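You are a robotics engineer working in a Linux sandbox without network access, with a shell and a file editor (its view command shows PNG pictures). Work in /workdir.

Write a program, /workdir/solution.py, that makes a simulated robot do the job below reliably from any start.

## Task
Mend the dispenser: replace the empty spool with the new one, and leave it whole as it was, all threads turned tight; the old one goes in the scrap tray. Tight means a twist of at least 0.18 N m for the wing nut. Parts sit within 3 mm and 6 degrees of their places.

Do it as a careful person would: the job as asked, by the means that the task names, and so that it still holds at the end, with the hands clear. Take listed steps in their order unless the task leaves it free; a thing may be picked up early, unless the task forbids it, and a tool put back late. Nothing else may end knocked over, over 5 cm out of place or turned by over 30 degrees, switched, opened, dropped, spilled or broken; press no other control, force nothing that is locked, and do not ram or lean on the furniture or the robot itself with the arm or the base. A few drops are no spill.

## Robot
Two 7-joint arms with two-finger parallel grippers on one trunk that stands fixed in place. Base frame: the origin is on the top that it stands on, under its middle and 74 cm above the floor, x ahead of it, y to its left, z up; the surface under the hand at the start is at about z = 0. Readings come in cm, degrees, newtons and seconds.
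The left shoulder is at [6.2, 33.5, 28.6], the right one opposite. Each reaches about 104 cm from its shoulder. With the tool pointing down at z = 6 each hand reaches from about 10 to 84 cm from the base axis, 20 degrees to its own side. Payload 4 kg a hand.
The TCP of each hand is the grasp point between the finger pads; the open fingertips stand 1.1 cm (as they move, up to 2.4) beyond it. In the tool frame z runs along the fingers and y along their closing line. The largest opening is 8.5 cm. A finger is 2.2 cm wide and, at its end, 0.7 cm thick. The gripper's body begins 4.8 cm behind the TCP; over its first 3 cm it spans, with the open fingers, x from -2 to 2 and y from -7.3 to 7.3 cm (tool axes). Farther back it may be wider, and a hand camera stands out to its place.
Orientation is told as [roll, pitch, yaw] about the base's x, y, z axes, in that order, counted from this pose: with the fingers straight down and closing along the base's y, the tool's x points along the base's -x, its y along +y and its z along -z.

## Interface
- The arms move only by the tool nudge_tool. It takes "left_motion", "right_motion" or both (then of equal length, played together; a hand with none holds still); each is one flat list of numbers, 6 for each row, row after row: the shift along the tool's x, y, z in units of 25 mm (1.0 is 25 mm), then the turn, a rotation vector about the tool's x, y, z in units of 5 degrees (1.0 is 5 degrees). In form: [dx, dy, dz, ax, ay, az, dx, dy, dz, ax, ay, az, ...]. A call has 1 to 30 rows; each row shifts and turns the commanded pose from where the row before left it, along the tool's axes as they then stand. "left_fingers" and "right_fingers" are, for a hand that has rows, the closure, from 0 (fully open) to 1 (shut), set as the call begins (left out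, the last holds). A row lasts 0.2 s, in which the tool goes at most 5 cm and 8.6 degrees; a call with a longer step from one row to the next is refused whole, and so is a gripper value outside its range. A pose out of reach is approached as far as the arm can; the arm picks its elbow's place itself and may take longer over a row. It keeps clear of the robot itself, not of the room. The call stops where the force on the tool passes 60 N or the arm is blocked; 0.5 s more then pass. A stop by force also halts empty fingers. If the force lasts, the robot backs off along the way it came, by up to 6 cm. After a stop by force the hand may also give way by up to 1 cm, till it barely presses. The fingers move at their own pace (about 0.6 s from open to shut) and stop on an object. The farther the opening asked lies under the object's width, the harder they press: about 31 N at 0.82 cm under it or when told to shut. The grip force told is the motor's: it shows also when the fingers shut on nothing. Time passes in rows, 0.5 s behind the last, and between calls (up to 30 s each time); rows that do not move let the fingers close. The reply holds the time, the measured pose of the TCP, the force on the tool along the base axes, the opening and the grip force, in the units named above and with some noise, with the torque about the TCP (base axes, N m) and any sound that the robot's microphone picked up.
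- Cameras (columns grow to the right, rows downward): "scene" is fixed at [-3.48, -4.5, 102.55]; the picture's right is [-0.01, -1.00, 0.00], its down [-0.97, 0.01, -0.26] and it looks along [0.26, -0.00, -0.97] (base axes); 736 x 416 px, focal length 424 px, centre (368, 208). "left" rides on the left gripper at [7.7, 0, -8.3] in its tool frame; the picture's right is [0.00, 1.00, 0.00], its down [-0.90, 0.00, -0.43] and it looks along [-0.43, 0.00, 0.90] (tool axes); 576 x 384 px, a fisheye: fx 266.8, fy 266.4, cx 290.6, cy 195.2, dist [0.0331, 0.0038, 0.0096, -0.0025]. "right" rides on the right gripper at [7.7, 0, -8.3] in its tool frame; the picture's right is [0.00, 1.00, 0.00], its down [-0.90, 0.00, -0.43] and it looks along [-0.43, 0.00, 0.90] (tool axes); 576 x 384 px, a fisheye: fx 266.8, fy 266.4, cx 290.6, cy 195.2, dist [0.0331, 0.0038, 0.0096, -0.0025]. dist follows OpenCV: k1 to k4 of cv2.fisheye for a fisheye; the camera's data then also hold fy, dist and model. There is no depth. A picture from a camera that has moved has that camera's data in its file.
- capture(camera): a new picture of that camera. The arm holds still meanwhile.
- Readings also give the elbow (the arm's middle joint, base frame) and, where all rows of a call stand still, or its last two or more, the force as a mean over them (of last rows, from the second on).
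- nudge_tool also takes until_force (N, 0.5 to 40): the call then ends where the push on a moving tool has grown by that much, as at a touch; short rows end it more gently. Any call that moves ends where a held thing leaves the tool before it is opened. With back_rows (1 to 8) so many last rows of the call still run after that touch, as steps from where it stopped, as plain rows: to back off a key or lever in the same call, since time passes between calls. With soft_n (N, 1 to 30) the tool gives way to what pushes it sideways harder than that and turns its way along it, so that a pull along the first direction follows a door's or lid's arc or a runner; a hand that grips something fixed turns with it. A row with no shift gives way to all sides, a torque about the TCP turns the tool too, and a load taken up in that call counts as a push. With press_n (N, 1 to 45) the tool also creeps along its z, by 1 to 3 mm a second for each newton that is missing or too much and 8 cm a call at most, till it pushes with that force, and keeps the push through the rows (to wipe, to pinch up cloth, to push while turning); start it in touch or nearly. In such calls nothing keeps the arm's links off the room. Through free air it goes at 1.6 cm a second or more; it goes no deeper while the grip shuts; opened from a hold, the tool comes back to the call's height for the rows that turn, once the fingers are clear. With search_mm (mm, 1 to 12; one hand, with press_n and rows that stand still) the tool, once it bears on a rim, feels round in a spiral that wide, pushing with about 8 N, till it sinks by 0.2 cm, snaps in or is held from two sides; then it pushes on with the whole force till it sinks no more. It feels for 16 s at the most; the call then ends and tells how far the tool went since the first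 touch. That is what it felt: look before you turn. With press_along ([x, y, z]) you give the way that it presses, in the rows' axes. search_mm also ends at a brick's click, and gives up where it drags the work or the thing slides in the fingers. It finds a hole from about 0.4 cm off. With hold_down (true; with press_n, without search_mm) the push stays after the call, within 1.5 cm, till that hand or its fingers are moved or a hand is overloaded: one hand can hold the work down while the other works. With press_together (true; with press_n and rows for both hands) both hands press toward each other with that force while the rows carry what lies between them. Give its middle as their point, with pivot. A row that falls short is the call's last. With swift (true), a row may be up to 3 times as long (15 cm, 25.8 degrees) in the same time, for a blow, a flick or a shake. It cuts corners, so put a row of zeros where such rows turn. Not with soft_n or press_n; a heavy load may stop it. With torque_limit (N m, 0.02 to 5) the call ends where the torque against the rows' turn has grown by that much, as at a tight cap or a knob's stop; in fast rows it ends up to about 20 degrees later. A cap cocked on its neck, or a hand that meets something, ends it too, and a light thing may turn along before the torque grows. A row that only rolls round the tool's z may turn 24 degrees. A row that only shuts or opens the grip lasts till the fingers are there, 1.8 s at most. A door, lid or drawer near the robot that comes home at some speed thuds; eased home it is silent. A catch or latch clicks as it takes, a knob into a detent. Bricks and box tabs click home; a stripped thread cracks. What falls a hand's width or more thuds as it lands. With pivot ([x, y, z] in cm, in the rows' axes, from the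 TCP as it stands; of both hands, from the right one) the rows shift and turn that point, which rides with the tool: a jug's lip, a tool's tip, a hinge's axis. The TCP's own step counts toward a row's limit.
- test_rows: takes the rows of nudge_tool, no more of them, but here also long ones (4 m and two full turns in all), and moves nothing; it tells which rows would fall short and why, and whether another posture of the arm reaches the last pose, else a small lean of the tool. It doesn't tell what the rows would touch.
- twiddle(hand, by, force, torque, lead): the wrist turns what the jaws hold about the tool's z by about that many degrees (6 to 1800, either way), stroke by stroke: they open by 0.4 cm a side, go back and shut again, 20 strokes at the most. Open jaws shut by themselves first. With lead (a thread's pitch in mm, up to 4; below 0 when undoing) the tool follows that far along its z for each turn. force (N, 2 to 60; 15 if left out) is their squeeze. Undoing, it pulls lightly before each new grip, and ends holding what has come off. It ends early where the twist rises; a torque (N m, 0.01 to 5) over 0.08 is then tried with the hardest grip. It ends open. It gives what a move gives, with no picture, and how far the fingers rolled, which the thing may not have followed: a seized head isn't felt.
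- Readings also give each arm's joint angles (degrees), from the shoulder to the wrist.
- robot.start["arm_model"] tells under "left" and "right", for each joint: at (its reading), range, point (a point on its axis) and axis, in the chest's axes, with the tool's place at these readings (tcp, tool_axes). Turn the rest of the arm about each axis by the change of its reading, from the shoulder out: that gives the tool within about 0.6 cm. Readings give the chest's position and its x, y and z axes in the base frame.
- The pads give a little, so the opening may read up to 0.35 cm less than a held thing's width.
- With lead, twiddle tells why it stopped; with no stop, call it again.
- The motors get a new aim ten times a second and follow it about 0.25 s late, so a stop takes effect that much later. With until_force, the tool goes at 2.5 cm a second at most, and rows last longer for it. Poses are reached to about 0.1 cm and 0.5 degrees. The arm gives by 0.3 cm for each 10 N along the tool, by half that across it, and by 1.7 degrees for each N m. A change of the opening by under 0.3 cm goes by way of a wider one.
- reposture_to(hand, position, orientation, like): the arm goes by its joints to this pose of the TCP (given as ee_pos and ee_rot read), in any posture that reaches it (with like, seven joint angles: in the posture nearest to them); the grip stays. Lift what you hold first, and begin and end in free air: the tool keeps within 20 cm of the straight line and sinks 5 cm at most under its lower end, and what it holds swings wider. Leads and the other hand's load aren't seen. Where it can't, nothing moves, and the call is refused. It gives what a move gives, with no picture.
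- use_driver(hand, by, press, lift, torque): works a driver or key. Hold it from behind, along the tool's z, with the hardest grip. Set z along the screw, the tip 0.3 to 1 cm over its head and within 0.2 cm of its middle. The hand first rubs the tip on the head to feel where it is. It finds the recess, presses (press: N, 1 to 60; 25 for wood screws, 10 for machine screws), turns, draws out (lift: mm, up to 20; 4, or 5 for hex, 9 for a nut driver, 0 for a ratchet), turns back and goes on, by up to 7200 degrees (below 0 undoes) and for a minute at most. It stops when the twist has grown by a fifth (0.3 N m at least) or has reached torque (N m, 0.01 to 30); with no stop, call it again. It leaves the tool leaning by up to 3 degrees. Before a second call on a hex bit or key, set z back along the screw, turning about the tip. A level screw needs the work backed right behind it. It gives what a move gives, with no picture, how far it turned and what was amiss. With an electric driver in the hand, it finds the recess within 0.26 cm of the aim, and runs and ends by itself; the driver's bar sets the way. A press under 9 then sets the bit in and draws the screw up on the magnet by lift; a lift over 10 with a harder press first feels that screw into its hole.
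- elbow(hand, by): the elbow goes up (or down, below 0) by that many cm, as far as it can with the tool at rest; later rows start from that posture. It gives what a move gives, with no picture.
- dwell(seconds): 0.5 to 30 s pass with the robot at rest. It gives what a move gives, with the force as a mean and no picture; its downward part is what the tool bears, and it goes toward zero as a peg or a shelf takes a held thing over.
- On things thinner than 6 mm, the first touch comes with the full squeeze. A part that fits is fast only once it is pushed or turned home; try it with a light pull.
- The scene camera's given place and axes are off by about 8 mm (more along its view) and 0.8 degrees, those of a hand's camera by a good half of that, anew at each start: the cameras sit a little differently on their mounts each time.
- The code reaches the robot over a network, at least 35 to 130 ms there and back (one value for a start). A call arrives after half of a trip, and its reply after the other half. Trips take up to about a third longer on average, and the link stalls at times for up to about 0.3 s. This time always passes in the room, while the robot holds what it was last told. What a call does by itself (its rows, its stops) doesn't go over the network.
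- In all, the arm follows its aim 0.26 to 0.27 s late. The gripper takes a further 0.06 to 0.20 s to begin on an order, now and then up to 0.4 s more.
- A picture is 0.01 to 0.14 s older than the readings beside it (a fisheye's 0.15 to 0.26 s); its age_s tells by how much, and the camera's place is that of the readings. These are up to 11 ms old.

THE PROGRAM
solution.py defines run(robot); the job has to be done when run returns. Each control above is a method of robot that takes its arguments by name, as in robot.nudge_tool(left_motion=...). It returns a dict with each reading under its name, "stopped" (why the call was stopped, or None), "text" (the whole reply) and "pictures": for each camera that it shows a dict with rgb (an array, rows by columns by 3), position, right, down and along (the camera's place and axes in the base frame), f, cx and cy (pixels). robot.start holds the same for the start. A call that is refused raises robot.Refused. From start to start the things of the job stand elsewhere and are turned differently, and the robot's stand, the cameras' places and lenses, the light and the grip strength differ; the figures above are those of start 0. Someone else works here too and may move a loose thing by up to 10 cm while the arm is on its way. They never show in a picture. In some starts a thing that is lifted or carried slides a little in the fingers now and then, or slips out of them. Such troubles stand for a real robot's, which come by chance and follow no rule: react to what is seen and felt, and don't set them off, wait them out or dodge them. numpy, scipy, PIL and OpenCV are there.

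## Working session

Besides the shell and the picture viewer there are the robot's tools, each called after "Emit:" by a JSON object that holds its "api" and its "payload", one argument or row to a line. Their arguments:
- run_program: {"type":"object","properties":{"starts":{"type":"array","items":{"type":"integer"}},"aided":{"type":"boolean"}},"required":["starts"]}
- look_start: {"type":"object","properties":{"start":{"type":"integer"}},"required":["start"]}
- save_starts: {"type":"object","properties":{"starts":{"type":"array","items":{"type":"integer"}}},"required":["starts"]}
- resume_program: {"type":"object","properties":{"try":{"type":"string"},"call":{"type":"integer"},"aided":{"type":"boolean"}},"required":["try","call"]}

Start 0 reads:
clock: 0.0
left_ee_pos: [36.72, 8.22, 32.8]
left_ee_rot: [0.0, 0.0, 0.0]
left_force: [0.2, 0.9, 0.5]
left_torque: [0.03, 0.0, 0.02]
left_finger_gap: 8.5
left_finger_force: 0.1
left_joint angles: [24.8, 12.8, -17.7, 88.7, 3.9, 79.1, 137.2]
left_elbow: [14.56, 29.62, 69.73]
right_ee_pos: [47.12, -27.1, 33.77]
right_ee_rot: [0.0, 0.0, -0.1]
right_force: [0.3, 0.0, 0.5]
right_torque: [0.01, -0.02, 0.01]
right_finger_gap: 8.53
right_finger_force: 0.0
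right_joint angles: [-37.8, 34.7, -81.9, 82.5, 34.4, 91.5, 138.7]
right_elbow: [23.95, -48.17, 63.59]
chest position: [-0.02, 0.01, 28.57]
chest axes: [[1.0, -0.0002, 0.0], [0.0002, 1.0, 0.0], [0.0, 0.0, 1.0]]
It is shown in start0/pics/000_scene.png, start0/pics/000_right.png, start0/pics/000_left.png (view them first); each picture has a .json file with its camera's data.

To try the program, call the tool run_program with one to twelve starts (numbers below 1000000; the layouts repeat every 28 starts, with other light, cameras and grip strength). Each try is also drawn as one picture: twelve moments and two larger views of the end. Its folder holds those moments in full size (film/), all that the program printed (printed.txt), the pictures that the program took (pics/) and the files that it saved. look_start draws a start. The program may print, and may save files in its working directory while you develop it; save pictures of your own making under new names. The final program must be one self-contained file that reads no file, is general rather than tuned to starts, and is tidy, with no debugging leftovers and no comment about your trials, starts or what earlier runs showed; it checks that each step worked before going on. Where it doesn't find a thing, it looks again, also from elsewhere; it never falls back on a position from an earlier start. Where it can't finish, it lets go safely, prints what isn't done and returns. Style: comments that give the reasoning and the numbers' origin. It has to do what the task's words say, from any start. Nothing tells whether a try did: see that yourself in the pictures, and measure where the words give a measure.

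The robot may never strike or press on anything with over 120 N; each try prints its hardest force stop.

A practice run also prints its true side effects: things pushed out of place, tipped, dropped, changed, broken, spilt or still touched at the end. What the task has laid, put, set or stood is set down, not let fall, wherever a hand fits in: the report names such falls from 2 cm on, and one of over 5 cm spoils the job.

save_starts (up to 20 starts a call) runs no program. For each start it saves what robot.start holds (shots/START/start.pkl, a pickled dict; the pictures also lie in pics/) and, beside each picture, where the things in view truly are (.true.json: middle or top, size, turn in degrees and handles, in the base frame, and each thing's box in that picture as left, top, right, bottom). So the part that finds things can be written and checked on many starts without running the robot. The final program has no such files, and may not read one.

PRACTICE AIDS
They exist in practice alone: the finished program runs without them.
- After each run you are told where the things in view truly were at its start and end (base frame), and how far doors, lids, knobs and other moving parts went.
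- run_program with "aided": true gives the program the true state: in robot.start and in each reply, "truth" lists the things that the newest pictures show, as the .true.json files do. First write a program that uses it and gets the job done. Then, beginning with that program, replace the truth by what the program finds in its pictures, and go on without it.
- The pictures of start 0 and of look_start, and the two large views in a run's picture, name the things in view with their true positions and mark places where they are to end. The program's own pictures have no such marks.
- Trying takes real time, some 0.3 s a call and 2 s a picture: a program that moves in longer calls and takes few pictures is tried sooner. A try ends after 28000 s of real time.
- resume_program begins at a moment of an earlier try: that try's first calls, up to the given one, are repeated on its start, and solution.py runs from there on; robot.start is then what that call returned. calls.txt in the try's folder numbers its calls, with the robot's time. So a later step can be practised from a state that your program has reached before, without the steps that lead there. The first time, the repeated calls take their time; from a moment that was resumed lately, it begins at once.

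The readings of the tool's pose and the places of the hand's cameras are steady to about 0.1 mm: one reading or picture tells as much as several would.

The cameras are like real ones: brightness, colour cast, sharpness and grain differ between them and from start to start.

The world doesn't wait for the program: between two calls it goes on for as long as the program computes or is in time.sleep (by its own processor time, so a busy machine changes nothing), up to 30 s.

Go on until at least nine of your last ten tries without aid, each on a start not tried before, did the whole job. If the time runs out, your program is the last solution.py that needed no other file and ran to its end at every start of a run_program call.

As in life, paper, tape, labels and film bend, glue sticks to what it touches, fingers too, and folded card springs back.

```bash
cd /workdir; ls -laR . | head -50; cat start0/pics/*.json; nproc; free -g; python3 -V
```

```text
.:
total 16
drwxr-xr-x  4 agent agent 4096 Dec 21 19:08 .
drwxr-xr-x 22 root  root  4096 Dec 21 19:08 ..
drwxr-xr-x  2 agent agent 4096 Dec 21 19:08 pics
drwxr-xr-x  3 agent agent 4096 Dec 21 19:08 start0

./pics:
total 8
drwxr-xr-x 2 agent agent 4096 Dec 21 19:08 .
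drwxr-xr-x 4 agent agent 4096 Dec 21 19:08 ..

./start0:
total 12
drwxr-xr-x 3 agent agent 4096 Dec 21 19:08 .
drwxr-xr-x 4 agent agent 4096 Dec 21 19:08 ..
drwxr-xr-x 2 agent agent 4096 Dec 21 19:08 pics

./start0/pics:
total 1060
drwxr-xr-x 2 agent agent   4096 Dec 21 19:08 .
drwxr-xr-x 3 agent agent   4096 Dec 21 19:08 ..
-rw-r--r-- 1 agent agent    267 Jan  1  1970 000_left.json
-rw-r--r-- 1 agent agent 290438 Jan  1  1970 000_left.png
-rw-r--r-- 1 agent agent    268 Jan  1  1970 000_right.json
-rw-r--r-- 1 agent agent 309371 Jan  1  1970 000_right.png
-rw-r--r-- 1 agent agent    196 Jan  1  1970 000_scene.json
-rw-r--r-- 1 agent agent 460351 Jan  1  1970 000_scene.png
{"position": [29.11, 8.27, 41.09], "right": [0.0003, 1.0, 0.0002], "down": [0.9026, -0.0004, 0.4305], "along": [0.4305, 0.0001, -0.9026], "f": 266.8, "cx": 290.6, "cy": 195.2, "fy": 266.4, "dist": [0.0331, 0.0038, 0.0096, -0.0025], "model": "fisheye", "age_s": 0.237}{"position": [39.4, -27.12, 42.02], "right": [0.0008, 1.0, 0.0008], "down": [0.9021, -0.0011, 0.4315], "along": [0.4315, 0.0004, -0.9021], "f": 266.8, "cx": 290.6, "cy": 195.2, "fy": 266.4, "dist": [0.0331, 0.0038, 0.0096, -0.0025], "model": "fisheye", "age_s": 0.175}{"position": [-3.48, -4.5, 102.55], "right": [-0.0104, -0.9999, 0.0], "down": [-0.9653, 0.0101, -0.2608], "along": [0.2608, -0.0027, -0.9654], "f": 423.8, "cx": 368.0, "cy": 208.0, "age_s": 0.081}2
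               total        used        free      shared  buff/cache   available
Mem:               3           0           3           0           0           3
Swap:              0           0           0
Python 3.13.15
```

View /workdir/start0/pics/000_scene.png

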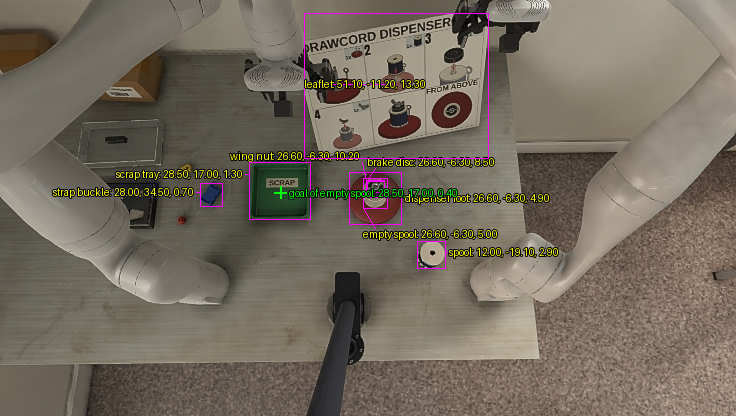

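View /workdir/start0/pics/000_right.png

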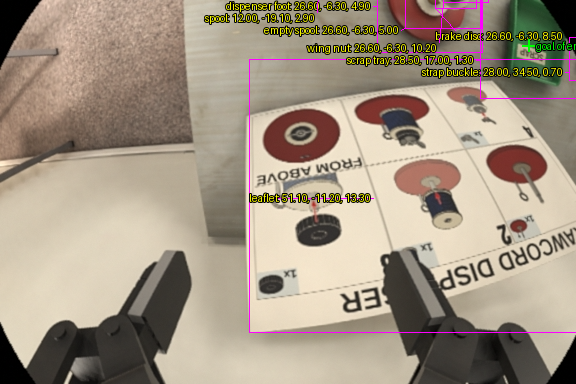

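View /workdir/start0/pics/000_left.png

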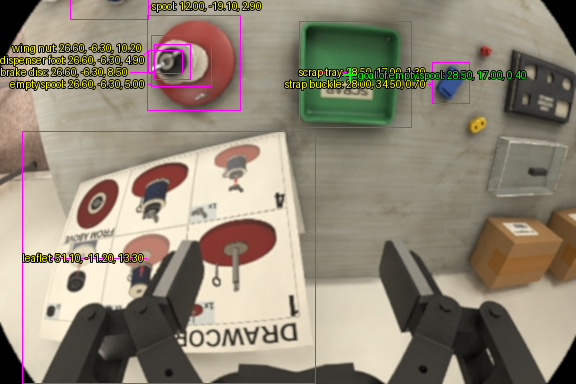

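Emit:
{"api": "save_starts", "payload": {
  "starts": [0,1,2,3,4,5,6,7,8,9,10,11,12,13,14,15,16,17,18,19]
}}

```text
shots/0: start.pkl, pics/000_scene.true.json, pics/000_right.true.json, pics/000_left.true.json
shots/1: start.pkl, pics/000_scene.true.json, pics/000_right.true.json, pics/000_left.true.json
shots/2: start.pkl, pics/000_scene.true.json, pics/000_right.true.json, pics/000_left.true.json
shots/3: start.pkl, pics/000_scene.true.json, pics/000_right.true.json, pics/000_left.true.json
shots/4: start.pkl, pics/000_scene.true.json, pics/000_right.true.json, pics/000_left.true.json
shots/5: start.pkl, pics/000_scene.true.json, pics/000_right.true.json, pics/000_left.true.json
shots/6: start.pkl, pics/000_scene.true.json, pics/000_right.true.json, pics/000_left.true.json
shots/7: start.pkl, pics/000_scene.true.json, pics/000_right.true.json, pics/000_left.true.json
shots/8: start.pkl, pics/000_scene.true.json, pics/000_right.true.json, pics/000_left.true.json
shots/9: start.pkl, pics/000_scene.true.json, pics/000_right.true.json, pics/000_left.true.json
shots/10: start.pkl, pics/000_scene.true.json, pics/000_right.true.json, pics/000_left.true.json
shots/11: start.pkl, pics/000_scene.true.json, pics/000_right.true.json, pics/000_left.true.json
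shots/12: start.pkl, pics/000_scene.true.json, pics/000_right.true.json, pics/000_left.true.json
shots/13: start.pkl, pics/000_scene.true.json, pics/000_right.true.json, pics/000_left.true.json
shots/14: start.pkl, pics/000_scene.true.json, pics/000_right.true.json, pics/000_left.true.json
shots/15: start.pkl, pics/000_scene.true.json, pics/000_right.true.json, pics/000_left.true.json
shots/16: start.pkl, pics/000_scene.true.json, pics/000_right.true.json, pics/000_left.true.json
shots/17: start.pkl, pics/000_scene.true.json, pics/000_right.true.json, pics/000_left.true.json
shots/18: start.pkl, pics/000_scene.true.json, pics/000_right.true.json, pics/000_left.true.json
shots/19: start.pkl, pics/000_scene.true.json, pics/000_right.true.json, pics/000_left.true.json
```

Emit:
{"api": "save_starts", "payload": {
  "starts": [20,21,22,23,24,25,26,27,28,29,30,31,32,33,34,35,36,37,38,39]
}}

```text
shots/20: start.pkl, pics/000_scene.true.json, pics/000_right.true.json, pics/000_left.true.json
shots/21: start.pkl, pics/000_scene.true.json, pics/000_right.true.json, pics/000_left.true.json
shots/22: start.pkl, pics/000_scene.true.json, pics/000_right.true.json, pics/000_left.true.json
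shots/23: start.pkl, pics/000_scene.true.json, pics/000_right.true.json, pics/000_left.true.json
shots/24: start.pkl, pics/000_scene.true.json, pics/000_right.true.json, pics/000_left.true.json
shots/25: start.pkl, pics/000_scene.true.json, pics/000_right.true.json, pics/000_left.true.json
shots/26: start.pkl, pics/000_scene.true.json, pics/000_right.true.json, pics/000_left.true.json
shots/27: start.pkl, pics/000_scene.true.json, pics/000_right.true.json, pics/000_left.true.json
shots/28: start.pkl, pics/000_scene.true.json, pics/000_right.true.json, pics/000_left.true.json
shots/29: start.pkl, pics/000_scene.true.json, pics/000_right.true.json, pics/000_left.true.json
shots/30: start.pkl, pics/000_scene.true.json, pics/000_right.true.json, pics/000_left.true.json
shots/31: start.pkl, pics/000_scene.true.json, pics/000_right.true.json, pics/000_left.true.json
shots/32: start.pkl, pics/000_scene.true.json, pics/000_right.true.json, pics/000_left.true.json
shots/33: start.pkl, pics/000_scene.true.json, pics/000_right.true.json, pics/000_left.true.json
shots/34: start.pkl, pics/000_scene.true.json, pics/000_right.true.json, pics/000_left.true.json
shots/35: start.pkl, pics/000_scene.true.json, pics/000_right.true.json, pics/000_left.true.json
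shots/36: start.pkl, pics/000_scene.true.json, pics/000_right.true.json, pics/000_left.true.json
shots/37: start.pkl, pics/000_scene.true.json, pics/000_right.true.json, pics/000_left.true.json
shots/38: start.pkl, pics/000_scene.true.json, pics/000_right.true.json, pics/000_left.true.json
shots/39: start.pkl, pics/000_scene.true.json, pics/000_right.true.json, pics/000_left.true.json
```

```bash
cd /workdir; ls shots/0 shots/0/pics; cat shots/0/pics/000_scene.true.json; echo; python3 -c "
import pickle
d=pickle.load(open('shots/0/start.pkl','rb'))
for k,v in d.items():
    if k=='pictures':
        for c,p in v.items(): print(c,{a:(b.shape if a=='rgb' else b) for a,b in p.items()})
    else: print(k,repr(v))
"
```

```text
shots/0:
pics
start.pkl

shots/0/pics:
000_left.json
000_left.png
000_left.true.json
000_right.json
000_right.png
000_right.true.json
000_scene.json
000_scene.png
000_scene.true.json
{"time_s": 0.0, "things": [{"name": "dispenser foot", "centre": [26.6, -6.3, 4.9], "size": [13.0, 13.0, 9.8], "yaw": -65.0, "tilt": 0, "foot_top_z": [0.0, 9.8], "box": [349, 172, 401, 224]}, {"name": "spool", "centre": [12.0, -19.1, 2.9], "size": [5.6, 5.3, 5.8], "yaw": -33.0, "tilt": 0, "foot_top_z": [0.0, 5.8], "box": [417, 241, 445, 268]}, {"name": "brake disc", "centre": [26.6, -6.3, 8.5], "size": [3.8, 3.6, 1.2], "yaw": -65.0, "tilt": 0, "foot_top_z": [7.9, 9.1], "box": [367, 180, 384, 197]}, {"name": "wing nut", "centre": [26.6, -6.3, 10.2], "size": [4.4, 1.7, 2.2], "yaw": -65.0, "tilt": 0, "foot_top_z": [9.1, 11.3], "box": [366, 181, 384, 192]}, {"name": "empty spool", "centre": [26.6, -6.3, 5.0], "size": [5.6, 5.3, 5.8], "yaw": -65.0, "tilt": 0, "foot_top_z": [2.1, 7.9], "box": [363, 178, 387, 208]}, {"name": "scrap tray", "top": [28.5, 17.0, 0.4], "size": [12.8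, 12.8], "yaw": -90.0}, {"name": "leaflet", "centre": [51.1, -11.2, 13.3], "size": [42.0, 19.3, 26.5], "yaw": -79.0, "tilt": 0, "foot_top_z": [0.0, 26.5], "box": [304, 13, 488, 158]}, {"name": "scrap tray", "centre": [28.5, 17.0, 1.3], "size": [14.0, 14.0, 2.5], "yaw": -90.0, "tilt": 0, "foot_top_z": [0.0, 2.5], "box": [249, 162, 310, 219]}, {"name": "strap buckle", "centre": [28.0, 34.5, 0.7], "size": [5.0, 3.2, 1.3], "yaw": -30.0, "tilt": 0, "foot_top_z": [0.0, 1.3], "box": [200, 183, 222, 206]}]}
stopped None
text 'clock: 0.0\nleft_ee_pos: [36.72, 8.22, 32.8]\nleft_ee_rot: [0.0, 0.0, 0.0]\nleft_force: [0.2, 0.9, 0.5]\nleft_torque: [0.03, 0.0, 0.02]\nleft_finger_gap: 8.5\nleft_finger_force: 0.1\nleft_joint angles: [24.8, 12.8, -17.7, 88.7, 3.9, 79.1, 137.2]\nleft_elbow: [14.56, 29.62, 69.73]\nright_ee_pos: [47.12, -27.1, 33.77]\nright_ee_rot: [0.0, 0.0, -0.1]\nright_force: [0.3, 0.0, 0.5]\nright_torque: [0.01, -0.02, 0.01]\nright_finger_gap: 8.53\nright_finger_force: 0.0\nright_joint angles: [-37.8, 34.7, -81.9, 82.5, 34.4, 91.5, 138.7]\nright_elbow: [23.95, -48.17, 63.59]\nchest position: [-0.02, 0.01, 28.57]\nchest axes: [[1.0, -0.0002, 0.0], [0.0002, 1.0, 0.0], [0.0, 0.0, 1.0]]'
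clock 0.0
left_ee_pos [36.72, 8.22, 32.8]
left_ee_rot [0.0, 0.0, 0.0]
left_force [0.2, 0.9, 0.5]
left_torque [0.03, 0.0, 0.02]
left_finger_gap 8.5
left_finger_force 0.1
left_joint angles [24.8, 12.8, -17.7, 88.7, 3.9, 79.1, 137.2]
left_elbow [14.56, 29.62, 69.73]
right_ee_pos [47.12, -27.1, 33.77]
right_ee_rot [0.0, 0.0, -0.1]
right_force [0.3, 0.0, 0.5]
right_torque [0.01, -0.02, 0.01]
right_finger_gap 8.53
right_finger_force 0.0
right_joint angles [-37.8, 34.7, -81.9, 82.5, 34.4, 91.5, 138.7]
right_elbow [23.95, -48.17, 63.59]
chest position [-0.02, 0.01, 28.57]
chest axes [[1.0, -0.0002, 0.0], [0.0002, 1.0, 0.0], [0.0, 0.0, 1.0]]
scene {'position': array([ -3.48,  -4.5 , 102.55]), 'right': array([-0.0104, -0.9999,  0.    ]), 'down': array([-0.9653,  0.0101, -0.2608]), 'along': array([ 0.2608, -0.0027, -0.9654]), 'f': 423.8, 'cx': 368.0, 'cy': 208.0, 'age_s': 0.081, 'rgb': (416, 736, 3)}
right {'position': array([ 39.4 , -27.12,  42.02]), 'right': array([8.e-04, 1.e+00, 8.e-04]), 'down': array([ 0.9021, -0.0011,  0.4315]), 'along': array([ 4.315e-01,  4.000e-04, -9.021e-01]), 'f': 266.8, 'cx': 290.6, 'cy': 195.2, 'fy': 266.4, 'dist': array([ 0.0331,  0.0038,  0.0096, -0.0025]), 'model': 'fisheye', 'age_s': 0.175, 'rgb': (384, 576, 3)}
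left {'position': array([29.11,  8.27, 41.09]), 'right': array([3.e-04, 1.e+00, 2.e-04]), 'down': array([ 9.026e-01, -4.000e-04,  4.305e-01]), 'along': array([ 4.305e-01,  1.000e-04, -9.026e-01]), 'f': 266.8, 'cx': 290.6, 'cy': 195.2, 'fy': 266.4, 'dist': array([ 0.0331,  0.0038,  0.0096, -0.0025]), 'model': 'fisheye', 'age_s': 0.237, 'rgb': (384, 576, 3)}
arm_model {'left': {'at': [24.76, 12.77, -17.71, 88.73, 3.92, 79.11, 137.21], 'range': [[-175.0, 175.0], [-126.0, 126.0], [-175.0, 175.0], [2.0, 145.0], [-175.0, 175.0], [-117.0, 117.0], [-175.0, 175.0]], 'point': [[6.0, 33.0, -12.83], [6.23, 33.49, 0.0], [10.72, 32.12, 20.52], [14.51, 29.7, 41.08], [29.1, 15.32, 37.19], [36.73, 8.24, 35.18], [36.71, 8.23, 18.44]], 'axis': [[0.0, 0.0, -1.0], [0.4188, 0.9081, 0.0], [0.2008, -0.0926, 0.9753], [0.6683, 0.7408, -0.0672], [0.7205, -0.6672, -0.189], [0.6794, 0.7338, -0.0001], [-0.0001, -0.0001, -1.0]], 'slides': [False, False, False, False, False, False, False], 'tcp': [36.71, 8.23, 4.23], 'tool_axes': [[-1.0, 0.0002, 0.0001], [0.0002, 1.0, -0.0001], [-0.0001, -0.0001, -1.0]]}, 'right': {'at': [-37.83, 34.74, -81.9, 82.52, 34.37, 91.51, 138.68], 'range': [[-175.0, 175.0], [-126.0, 126.0], [-175.0, 175.0], [2.0, 145.0], [-175.0, 175.0], [-117.0, 117.0], [-175.0, 175.0]], 'point': [[6.0, -33.0, -12.83], [5.67, -33.42, 0.0], [14.75, -41.28, 17.29], [23.86, -48.24, 34.94], [39.17, -34.11, 35.87], [47.12, -27.11, 36.16], [47.12, -27.09, 19.41]], 'axis': [[0.0, 0.0, 1.0], [0.6133, 0.7899, 0.0], [-0.4501, 0.3495, -0.8217], [-0.5561, 0.6103, 0.5642], [-0.7513, -0.6594, -0.0273], [-0.6597, 0.7516, -0.0001], [-0.0008, -0.0005, 1.0]], 'slides': [False, False, False, False, False, False, False], 'tcp': [47.13, -27.08, 5.21], 'tool_axes': [[-1.0, 0.0008, -0.0008], [0.0008, 1.0, 0.0005],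 [0.0008, 0.0005, -1.0]]}}
```

```bash
cd /workdir; python3 -c "
import json,pickle
for s in range(40):
    t=json.load(open(f'shots/{s}/pics/000_scene.true.json'))['things']
    d=pickle.load(open(f'shots/{s}/start.pkl','rb'))
    print(s, 'L',d['left_ee_pos'],'R',d['right_ee_pos'], 'cam',d['pictures']['scene']['position'], d['chest position'])
    for x in t:
        if 'centre' in x: print('   ',x['name'],x['centre'],x['size'],x['yaw'])
" | head -220
python3 -c "
from PIL import Image
for k in range(4):
    im=Image.new('RGB',(736*2,416*4))
    for i in range(8):
        im.paste(Image.open(f'/workdir/shots/{k*8+i}/pics/000_scene.png'),((i%2)*736,(i//2)*416))
    im.save(f'/tmp/m{k}.png')
"
```

```text
0 L [36.72, 8.22, 32.8] R [47.12, -27.1, 33.77] cam [ -3.48  -4.5  102.55] [-0.02, 0.01, 28.57]
    dispenser foot [26.6, -6.3, 4.9] [13.0, 13.0, 9.8] -65.0
    spool [12.0, -19.1, 2.9] [5.6, 5.3, 5.8] -33.0
    brake disc [26.6, -6.3, 8.5] [3.8, 3.6, 1.2] -65.0
    wing nut [26.6, -6.3, 10.2] [4.4, 1.7, 2.2] -65.0
    empty spool [26.6, -6.3, 5.0] [5.6, 5.3, 5.8] -65.0
    leaflet [51.1, -11.2, 13.3] [42.0, 19.3, 26.5] -79.0
    scrap tray [28.5, 17.0, 1.3] [14.0, 14.0, 2.5] -90.0
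    strap buckle [28.0, 34.5, 0.7] [5.0, 3.2, 1.3] -30.0
1 L [54.36, -0.81, 32.05] R [44.01, -61.03, 30.61] cam [ -5.21 -36.12 111.81] [0.01, -0.0, 28.58]
    dispenser foot [27.3, -52.7, 4.9] [13.0, 13.0, 9.8] -127.0
    spool [7.9, -66.4, 2.9] [5.6, 5.3, 5.8] 134.0
    brake disc [27.3, -52.7, 8.5] [3.8, 3.6, 1.2] -127.0
    wing nut [27.3, -52.7, 10.2] [4.4, 1.7, 2.2] -127.0
    empty spool [27.3, -52.7, 5.0] [5.6, 5.3, 5.8] -127.0
    leaflet [48.7, -44.8, 13.3] [42.0, 19.3, 26.5] -89.0
    stock carton [55.5, 15.0, 5.0] [18.0, 12.0, 10.0] -93.0
    case lid [36.5, 13.0, 2.5] [19.3, 11.1, 5.0] -88.0
    two-hole stopper [29.5, -3.5, 0.7] [3.6, 2.0, 1.4] -55.0
2 L [39.36, 23.78, 31.79] R [43.88, -13.77, 34.17] cam [-13.66  94.8   74.66] [-0.01, -0.02, 28.58]
    dispenser foot [27.1, 3.1, 4.9] [13.0, 13.0, 9.8] -141.0
    spool [41.8, -21.9, 2.9] [5.6, 5.3, 5.8] -97.0
    brake disc [27.1, 3.1, 8.5] [3.8, 3.6, 1.2] -141.0
    wing nut [27.1, 3.1, 10.2] [4.4, 1.7, 2.2] -141.0
    empty spool [27.1, 3.1, 5.0] [5.6, 5.3, 5.8] -141.0
    scrap tray [33.5, 22.0, 1.3] [14.0, 14.0, 2.5] -90.0
    leaflet [59.4, 7.5, 13.3] [42.0, 19.3, 26.5] -98.0
    strap buckle [33.0, 39.5, 0.7] [5.0, 3.2, 1.3] -30.0
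    two-hole stopper [39.5, 46.5, 0.7] [3.6, 2.0, 1.4] -55.0
    ball stopper [26.5, 46.0, 1.1] [1.9, 1.9, 2.1] -90.0
3 L [45.77, 4.01, 37.54] R [45.65, -51.16, 29.45] cam [-19.06  46.39  63.64] [0.02, -0.0, 28.57]
    dispenser foot [22.9, -13.2, 4.9] [13.0, 13.0, 9.8] -53.0
    spool [40.0, -13.8, 2.9] [5.6, 5.3, 5.8] -118.0
    brake disc [22.9, -13.2, 8.5] [3.8, 3.6, 1.2] -53.0
    wing nut [22.9, -13.2, 10.2] [4.4, 1.7, 2.2] -53.0
    empty spool [22.9, -13.2, 5.0] [5.6, 5.3, 5.8] -53.0
    leaflet [56.2, -5.8, 13.3] [42.0, 19.3, 26.5] -91.0
    scrap tray [33.5, 12.0, 1.3] [14.0, 14.0, 2.5] -90.0
4 L [44.5, 31.26, 35.86] R [43.78, -14.03, 35.04] cam [ 9.01 -7.34 98.66] [0.0, 0.01, 28.58]
    dispenser foot [24.8, 2.8, 4.9] [13.0, 13.0, 9.8] -123.0
    spool [29.7, -13.2, 2.9] [5.6, 5.3, 5.8] 98.0
    brake disc [24.8, 2.8, 8.5] [3.8, 3.6, 1.2] -123.0
    wing nut [24.8, 2.8, 10.2] [4.4, 1.7, 2.2] -123.0
    empty spool [24.8, 2.8, 5.0] [5.6, 5.3, 5.8] -123.0
    leaflet [60.9, 0.1, 13.3] [42.0, 19.3, 26.5] -86.0
    strap buckle [33.0, 39.5, 0.7] [5.0, 3.2, 1.3] -30.0
    scrap tray [33.5, 22.0, 1.3] [14.0, 14.0, 2.5] -90.0
    two-hole stopper [39.5, 46.5, 0.7] [3.6, 2.0, 1.4] -55.0
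    ball stopper [26.5, 46.0, 1.1] [1.9, 1.9, 2.1] -90.0
5 L [45.55, -6.22, 38.32] R [20.92, -78.18, 27.93] cam [  -5.31 -129.54   40.5 ] [-0.01, 0.0, 28.57]
    dispenser foot [23.3, -58.6, 4.9] [13.0, 13.0, 9.8] -139.0
    spool [18.3, -75.7, 2.9] [5.6, 5.3, 5.8] 116.0
    brake disc [23.3, -58.6, 8.5] [3.8, 3.6, 1.2] -139.0
    wing nut [23.3, -58.6, 10.2] [4.4, 1.7, 2.2] -139.0
    empty spool [23.3, -58.6, 5.0] [5.6, 5.3, 5.8] -139.0
    stock carton [55.5, 10.0, 5.0] [18.0, 12.0, 10.0] -93.0
    case lid [36.5, 8.0, 2.5] [19.3, 11.1, 5.0] -88.0
    two-hole stopper [29.5, -8.5, 0.7] [3.6, 2.0, 1.4] -55.0
    leaflet [46.6, -48.6, 13.3] [42.0, 19.3, 26.5] -87.0
    strap buckle [23.0, -15.5, 0.7] [5.0, 3.2, 1.3] -30.0
6 L [45.54, -6.18, 37.83] R [40.11, -61.84, 33.8] cam [ -0.59 -75.69 104.7 ] [0.0, 0.02, 28.58]
    dispenser foot [21.9, -52.1, 4.9] [13.0, 13.0, 9.8] -61.0
    spool [26.3, -80.2, 2.9] [5.6, 5.3, 5.8] 171.0
    brake disc [21.9, -52.1, 8.5] [3.8, 3.6, 1.2] -61.0
    wing nut [21.9, -52.1, 10.2] [4.4, 1.7, 2.2] -61.0
    empty spool [21.9, -52.1, 5.0] [5.6, 5.3, 5.8] -61.0
    leaflet [53.8, -57.7, 13.3] [42.0, 19.3, 26.5] -95.0
    case lid [41.5, 8.0, 2.5] [19.3, 11.1, 5.0] -88.0
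    two-hole stopper [34.5, -8.5, 0.7] [3.6, 2.0, 1.4] -55.0
    stock carton [60.5, 10.0, 5.0] [18.0, 12.0, 10.0] -93.0
    strap buckle [28.0, -15.5, 0.7] [5.0, 3.2, 1.3] -30.0
    ball stopper [21.5, -9.0, 1.1] [1.9, 1.9, 2.1] -90.0
    sample case [25.5, 8.0, 1.1] [20.0, 11.8, 2.1] -90.0
7 L [54.23, 3.67, 29.5] R [50.48, -39.31, 33.96] cam [ 6.44 11.92 98.21] [-0.0, -0.01, 28.57]
    dispenser foot [24.1, -10.2, 4.9] [13.0, 13.0, 9.8] -92.0
    spool [38.6, -21.6, 2.9] [5.6, 5.3, 5.8] 123.0
    brake disc [24.1, -10.2, 8.5] [3.8, 3.6, 1.2] -92.0
    wing nut [24.1, -10.2, 10.2] [4.4, 1.7, 2.2] -92.0
    empty spool [24.1, -10.2, 5.0] [5.6, 5.3, 5.8] -92.0
    leaflet [58.0, -15.6, 13.3] [42.0, 19.3, 26.5] -93.0
    scrap tray [33.5, 12.0, 1.3] [14.0, 14.0, 2.5] -90.0
    strap buckle [33.0, 29.5, 0.7] [5.0, 3.2, 1.3] -30.0
8 L [45.76, -4.39, 38.31] R [41.15, -57.37, 35.62] cam [ -1.11 -71.76 104.61] [-0.02, -0.02, 28.58]
    dispenser foot [29.3, -52.0, 4.9] [13.0, 13.0, 9.8] -75.0
    spool [13.3, -63.6, 2.9] [5.6, 5.3, 5.8] -112.0
    brake disc [29.3, -52.0, 8.5] [3.8, 3.6, 1.2] -75.0
    wing nut [29.3, -52.0, 10.2] [4.4, 1.7, 2.2] -75.0
    empty spool [29.3, -52.0, 5.0] [5.6, 5.3, 5.8] -75.0
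    leaflet [51.2, -59.3, 13.3] [42.0, 19.3, 26.5] -91.0
    stock carton [55.5, 10.0, 5.0] [18.0, 12.0, 10.0] -93.0
    case lid [36.5, 8.0, 2.5] [19.3, 11.1, 5.0] -88.0
    two-hole stopper [29.5, -8.5, 0.7] [3.6, 2.0, 1.4] -55.0
9 L [36.72, 8.15, 38.12] R [47.12, -27.15, 31.66] cam [  6.36 -37.2   98.81] [-0.0, 0.01, 28.59]
    dispenser foot [20.8, -6.0, 4.9] [13.0, 13.0, 9.8] -155.0
    spool [39.0, -11.5, 2.9] [5.6, 5.3, 5.8] 1.0
    brake disc [20.8, -6.0, 8.5] [3.8, 3.6, 1.2] -155.0
    wing nut [20.8, -6.0, 10.2] [4.4, 1.7, 2.2] -155.0
    empty spool [20.8, -6.0, 5.0] [5.6, 5.3, 5.8] -155.0
    leaflet [58.2, -20.6, 13.3] [42.0, 19.3, 26.5] -84.0
    scrap tray [33.5, 12.0, 1.3] [14.0, 14.0, 2.5] -90.0
    strap buckle [33.0, 29.5, 0.7] [5.0, 3.2, 1.3] -30.0
10 L [45.98, -0.41, 38.35] R [36.58, -46.22, 33.25] cam [  2.17 -63.43 100.98] [0.01, -0.0, 28.58]
    dispenser foot [34.6, -44.4, 4.9] [13.0, 13.0, 9.8] -78.0
    spool [24.1, -60.6, 2.9] [5.6, 5.3, 5.8] 101.0
    brake disc [34.6, -44.4, 8.5] [3.8, 3.6, 1.2] -78.0
    wing nut [34.6, -44.4, 10.2] [4.4, 1.7, 2.2] -78.0
    empty spool [34.6, -44.4, 5.0] [5.6, 5.3, 5.8] -78.0
    leaflet [56.0, -52.6, 13.3] [42.0, 19.3, 26.5] -90.0
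    scrap tray [28.5, -28.0, 1.3] [14.0, 14.0, 2.5] -90.0
    case lid [41.5, 13.0, 2.5] [19.3, 11.1, 5.0] -88.0
    two-hole stopper [34.5, -3.5, 0.7] [3.6, 2.0, 1.4] -55.0
    stock carton [60.5, 15.0, 5.0] [18.0, 12.0, 10.0] -93.0
    strap buckle [28.0, -10.5, 0.7] [5.0, 3.2, 1.3] -30.0
    sample case [25.5, 13.0, 1.1] [20.0, 11.8, 2.1] -90.0
    ball stopper [21.5, -4.0, 1.1] [1.9, 1.9, 2.1] -90.0
11 L [45.66, 5.43, 37.67] R [47.49, -40.94, 33.5] cam [-13.79 -31.19 134.16] [-0.0, 0.01, 28.58]
    dispenser foot [19.3, -11.4, 4.9] [13.0, 13.0, 9.8] -136.0
    spool [36.3, -16.3, 2.9] [5.6, 5.3, 5.8] 76.0
    brake disc [19.3, -11.4, 8.5] [3.8, 3.6, 1.2] -136.0
    wing nut [19.3, -11.4, 10.2] [4.4, 1.7, 2.2] -136.0
    empty spool [19.3, -11.4, 5.0] [5.6, 5.3, 5.8] -136.0
    leaflet [56.7, -19.2, 13.3] [42.0, 19.3, 26.5] -87.0
    scrap tray [33.5, 12.0, 1.3] [14.0, 14.0, 2.5] -90.0
12 L [45.44, 6.94, 36.63] R [46.27, -42.34, 32.14] cam [ -5.43  -6.61 100.1 ] [-0.01, 0.01, 28.56]
    dispenser foot [34.4, -14.0, 4.9] [13.0, 13.0, 9.8] -86.0
    spool [20.9, -19.5, 2.9] [5.6, 5.3, 5.8] -90.0
    brake disc [34.4, -14.0, 8.5] [3.8, 3.6, 1.2] -86.0
    wing nut [34.4, -14.0, 10.2] [4.4, 1.7, 2.2] -86.0
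    empty spool [34.4, -14.0, 5.0] [5.6, 5.3, 5.8] -86.0
    leaflet [56.3, -14.6, 13.3] [42.0, 19.3, 26.5] -85.0
    scrap tray [33.5, 12.0, 1.3] [14.0, 14.0, 2.5] -90.0
    strap buckle [33.0, 29.5, 0.7] [5.0, 3.2, 1.3] -30.0
13 L [45.65, -5.46, 36.54] R [16.88, -66.26, 32.02] cam [-6.92 19.25 80.65] [0.0, 0.01, 28.58]
    dispenser foot [22.1, -56.0, 4.9] [13.0, 13.0, 9.8] -100.0
    spool [24.6, -75.9, 2.9] [5.6, 5.3, 5.8] 52.0
    brake disc [22.1, -56.0, 8.5] [3.8, 3.6, 1.2] -100.0
    wing nut [22.1, -56.0, 10.2] [4.4, 1.7, 2.2] -100.0
    empty spool [22.1, -56.0, 5.0] [5.6, 5.3, 5.8] -100.0
    case lid [41.5, 8.0, 2.5] [19.3, 11.1, 5.0] -88.0
    two-hole stopper [34.5, -8.5, 0.7] [3.6, 2.0, 1.4] -55.0
    stock carton [60.5, 10.0, 5.0] [18.0, 12.0, 10.0] -93.0
    strap buckle [28.0, -15.5, 0.7] [5.0, 3.2, 1.3] -30.0
    sample case [25.5, 8.0, 1.1] [20.0, 11.8, 2.1] -90.0
    ball stopper [21.5, -9.0, 1.1] [1.9, 1.9, 2.1] -90.0
14 L [45.86, -3.1, 38.31] R [16.89, -66.27, 33.18] cam [  4.02 -11.36 103.24] [0.0, -0.0, 28.57]
    dispenser foot [20.8, -53.7, 4.9] [13.0, 13.0, 9.8] -95.0
    spool [25.7, -69.4, 2.9] [5.6, 5.3, 5.8] -106.0
    brake disc [20.8, -53.7, 8.5] [3.8, 3.6, 1.2] -95.0
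    wing nut [20.8, -53.7, 10.2] [4.4, 1.7, 2.2] -95.0
    empty spool [20.8, -53.7, 5.0] [5.6, 5.3, 5.8] -95.0
    case lid [46.5, 8.0, 2.5] [19.3, 11.1, 5.0] -88.0
    two-hole stopper [39.5, -8.5, 0.7] [3.6, 2.0, 1.4] -55.0
    stock carton [65.5, 10.0, 5.0] [18.0, 12.0, 10.0] -93.0
    strap buckle [33.0, -15.5, 0.7] [5.0, 3.2, 1.3] -30.0
    sample case [30.5, 8.0, 1.1] [20.0, 11.8, 2.1] -90.0
    ball stopper [26.5, -9.0, 1.1] [1.9, 1.9, 2.1] -90.0
15 L [45.97, -0.24, 38.32] R [40.85, -47.68, 35.76] cam [ -30.13 -112.48  106.88] [-0.03, 0.0, 28.59]
    dispenser foot [22.8, -47.5, 4.9] [13.0, 13.0, 9.8] -132.0
    spool [13.4, -63.2, 2.9] [5.6, 5.3, 5.8] -151.0
    brake disc [22.8, -47.5, 8.5] [3.8, 3.6, 1.2] -132.0
    wing nut [22.8, -47.5, 10.2] [4.4, 1.7, 2.2] -132.0
    empty spool [22.8, -47.5, 5.0] [5.6, 5.3, 5.8] -132.0
    leaflet [49.4, -45.8, 13.3] [42.0, 19.3, 26.5] -96.0
    stock carton [55.5, 15.0, 5.0] [18.0, 12.0, 10.0] -93.0
    case lid [36.5, 13.0, 2.5] [19.3, 11.1, 5.0] -88.0
    two-hole stopper [29.5, -3.5, 0.7] [3.6, 2.0, 1.4] -55.0
    scrap tray [23.5, -28.0, 1.3] [14.0, 14.0, 2.5] -90.0
16 L [45.35, -7.67, 35.77] R [45.64, -48.07, 29.22] cam [  2.57 -58.81 101.53] [-0.01, 0.01, 28.6]
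    dispenser foot [23.7, -48.8, 4.9] [13.0, 13.0, 9.8] -158.0
    spool [37.8, -66.4, 2.9] [5.6, 5.3, 5.8] -75.0
    brake disc [23.7, -48.8, 8.5] [3.8, 3.6, 1.2] -158.0
    wing nut [23.7, -48.8, 10.2] [4.4, 1.7, 2.2] -158.0
    empty spool [23.7, -48.8, 5.0] [5.6, 5.3, 5.8] -158.0
    leaflet [55.0, -54.3, 13.3] [42.0, 19.3, 26.5] -82.0
    two-hole stopper [39.5, -3.5, 0.7] [3.6, 2.0, 1.4] -55.0
    scrap tray [33.5, -28.0, 1.3] [14.0, 14.0, 2.5] -90.0
    strap buckle [33.0, -10.5, 0.7] [5.0, 3.2, 1.3] -30.0
    case lid [46.5, 13.0, 2.5] [19.3, 11.1, 5.0] -88.0
    ball stopper [26.5, -4.0, 1.1] [1.9, 1.9, 2.1] -90.0
    sample case [30.5, 13.0, 1.1] [20.0, 11.8, 2.1] -90.0
    stock carton [65.5, 15.0, 5.0] [18.0, 12.0, 10.0] -93.0
17 L [53.76, 7.89, 28.7] R [42.89, -33.43, 29.99] cam [  5.45 -11.31  99.58] [-0.0, 0.01, 28.58]
    dispenser foot [23.6, -5.1, 4.9] [13.0, 13.0, 9.8] -78.0
    spool [26.3, -20.6, 2.9] [5.6, 5.3, 5.8] 9.0
    brake disc [23.6, -5.1, 8.5] [3.8, 3.6, 1.2] -78.0
    wing nut [23.6, -5.1, 10.2] [4.4, 1.7, 2.2] -78.0
    empty spool [23.6, -5.1, 5.0] [5.6, 5.3, 5.8] -78.0
    leaflet [60.7, 2.0, 13.3] [42.0, 19.3, 26.5] -92.0
    scrap tray [33.5, 12.0, 1.3] [14.0, 14.0, 2.5] -90.0
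    strap buckle [33.0, 29.5, 0.7] [5.0, 3.2, 1.3] -30.0
    two-hole stopper [39.5, 36.5, 0.7] [3.6, 2.0, 1.4] -55.0
18 L [45.83, -3.93, 38.34] R [43.73, -52.95, 32.7] cam [ -36.53 -116.88   90.36] [0.01, -0.0, 28.59]
    dispenser foot [24.7, -46.6, 4.9] [13.0, 13.0, 9.8] -127.0
    spool [25.1, -65.1, 2.9] [5.6, 5.3, 5.8] 7.0
    brake disc [24.7, -46.6, 8.5] [3.8, 3.6, 1.2] -127.0
    wing nut [24.7, -46.6, 10.2] [4.4, 1.7, 2.2] -127.0
    empty spool [24.7, -46.6, 5.0] [5.6, 5.3, 5.8] -127.0
    leaflet [53.9, -54.1, 13.3] [42.0, 19.3, 26.5] -94.0
    two-hole stopper [34.5, 1.5, 0.7] [3.6, 2.0, 1.4] -55.0
    strap buckle [28.0, -5.5, 0.7] [5.0, 3.2, 1.3] -30.0
    case lid [41.5, 18.0, 2.5] [19.3, 11.1, 5.0] -88.0
    stock carton [60.5, 20.0, 5.0] [18.0, 12.0, 10.0] -93.0
    ball stopper [21.5, 1.0, 1.1] [1.9, 1.9, 2.1] -90.0
19 L [44.75, 10.54, 30.25] R [44.67, -31.0, 35.58] cam [-9.42 46.04 69.74] [0.01, -0.0, 28.58]
    dispenser foot [23.7, -5.2, 4.9] [13.0, 13.0, 9.8] -67.0
    spool [34.8, -20.0, 2.9] [5.6, 5.3, 5.8] 156.0
    brake disc [23.7, -5.2, 8.5] [3.8, 3.6, 1.2] -67.0
    wing nut [23.7, -5.2, 10.2] [4.4, 1.7, 2.2] -67.0
    empty spool [23.7, -5.2, 5.0] [5.6, 5.3, 5.8] -67.0
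    leaflet [52.9, -21.6, 13.3] [42.0, 19.3, 26.5] -96.0
    scrap tray [33.5, 12.0, 1.3] [14.0, 14.0, 2.5] -90.0
    strap buckle [33.0, 29.5, 0.7] [5.0, 3.2, 1.3] -30.0
    two-hole stopper [39.5, 36.5, 0.7] [3.6, 2.0, 1.4] -55.0
    ball stopper [26.5, 36.0, 1.1] [1.9, 1.9, 2.1] -90.0
20 L [54.19, -3.84, 28.19] R [39.21, -48.93, 29.91] cam [-23.55 -99.45 113.73] [0.02, 0.02, 28.57]
    dispenser foot [30.2, -47.8, 4.9] [13.0, 13.0, 9.8] -111.0
    spool [19.1, -63.6, 2.9] [5.6, 5.3, 5.8] 157.0
    brake disc [30.2, -47.8, 8.5] [3.8, 3.6, 1.2] -111.0
    wing nut [30.2, -47.8, 10.2] [4.4, 1.7, 2.2] -111.0
    empty spool [30.2, -47.8, 5.0] [5.6, 5.3, 5.8] -111.0Traceback (most recent call last):
  File "<string>", line 8, in <module>
    if 'centre' in x: print('   ',x['name'],x['centre'],x['size'],x['yaw'])
                      ~~~~~^^^^^^^^^^^^^^^^^^^^^^^^^^^^^^^^^^^^^^^^^^^^^^^^
BrokenPipeError: [Errno 32] Broken pipe
```

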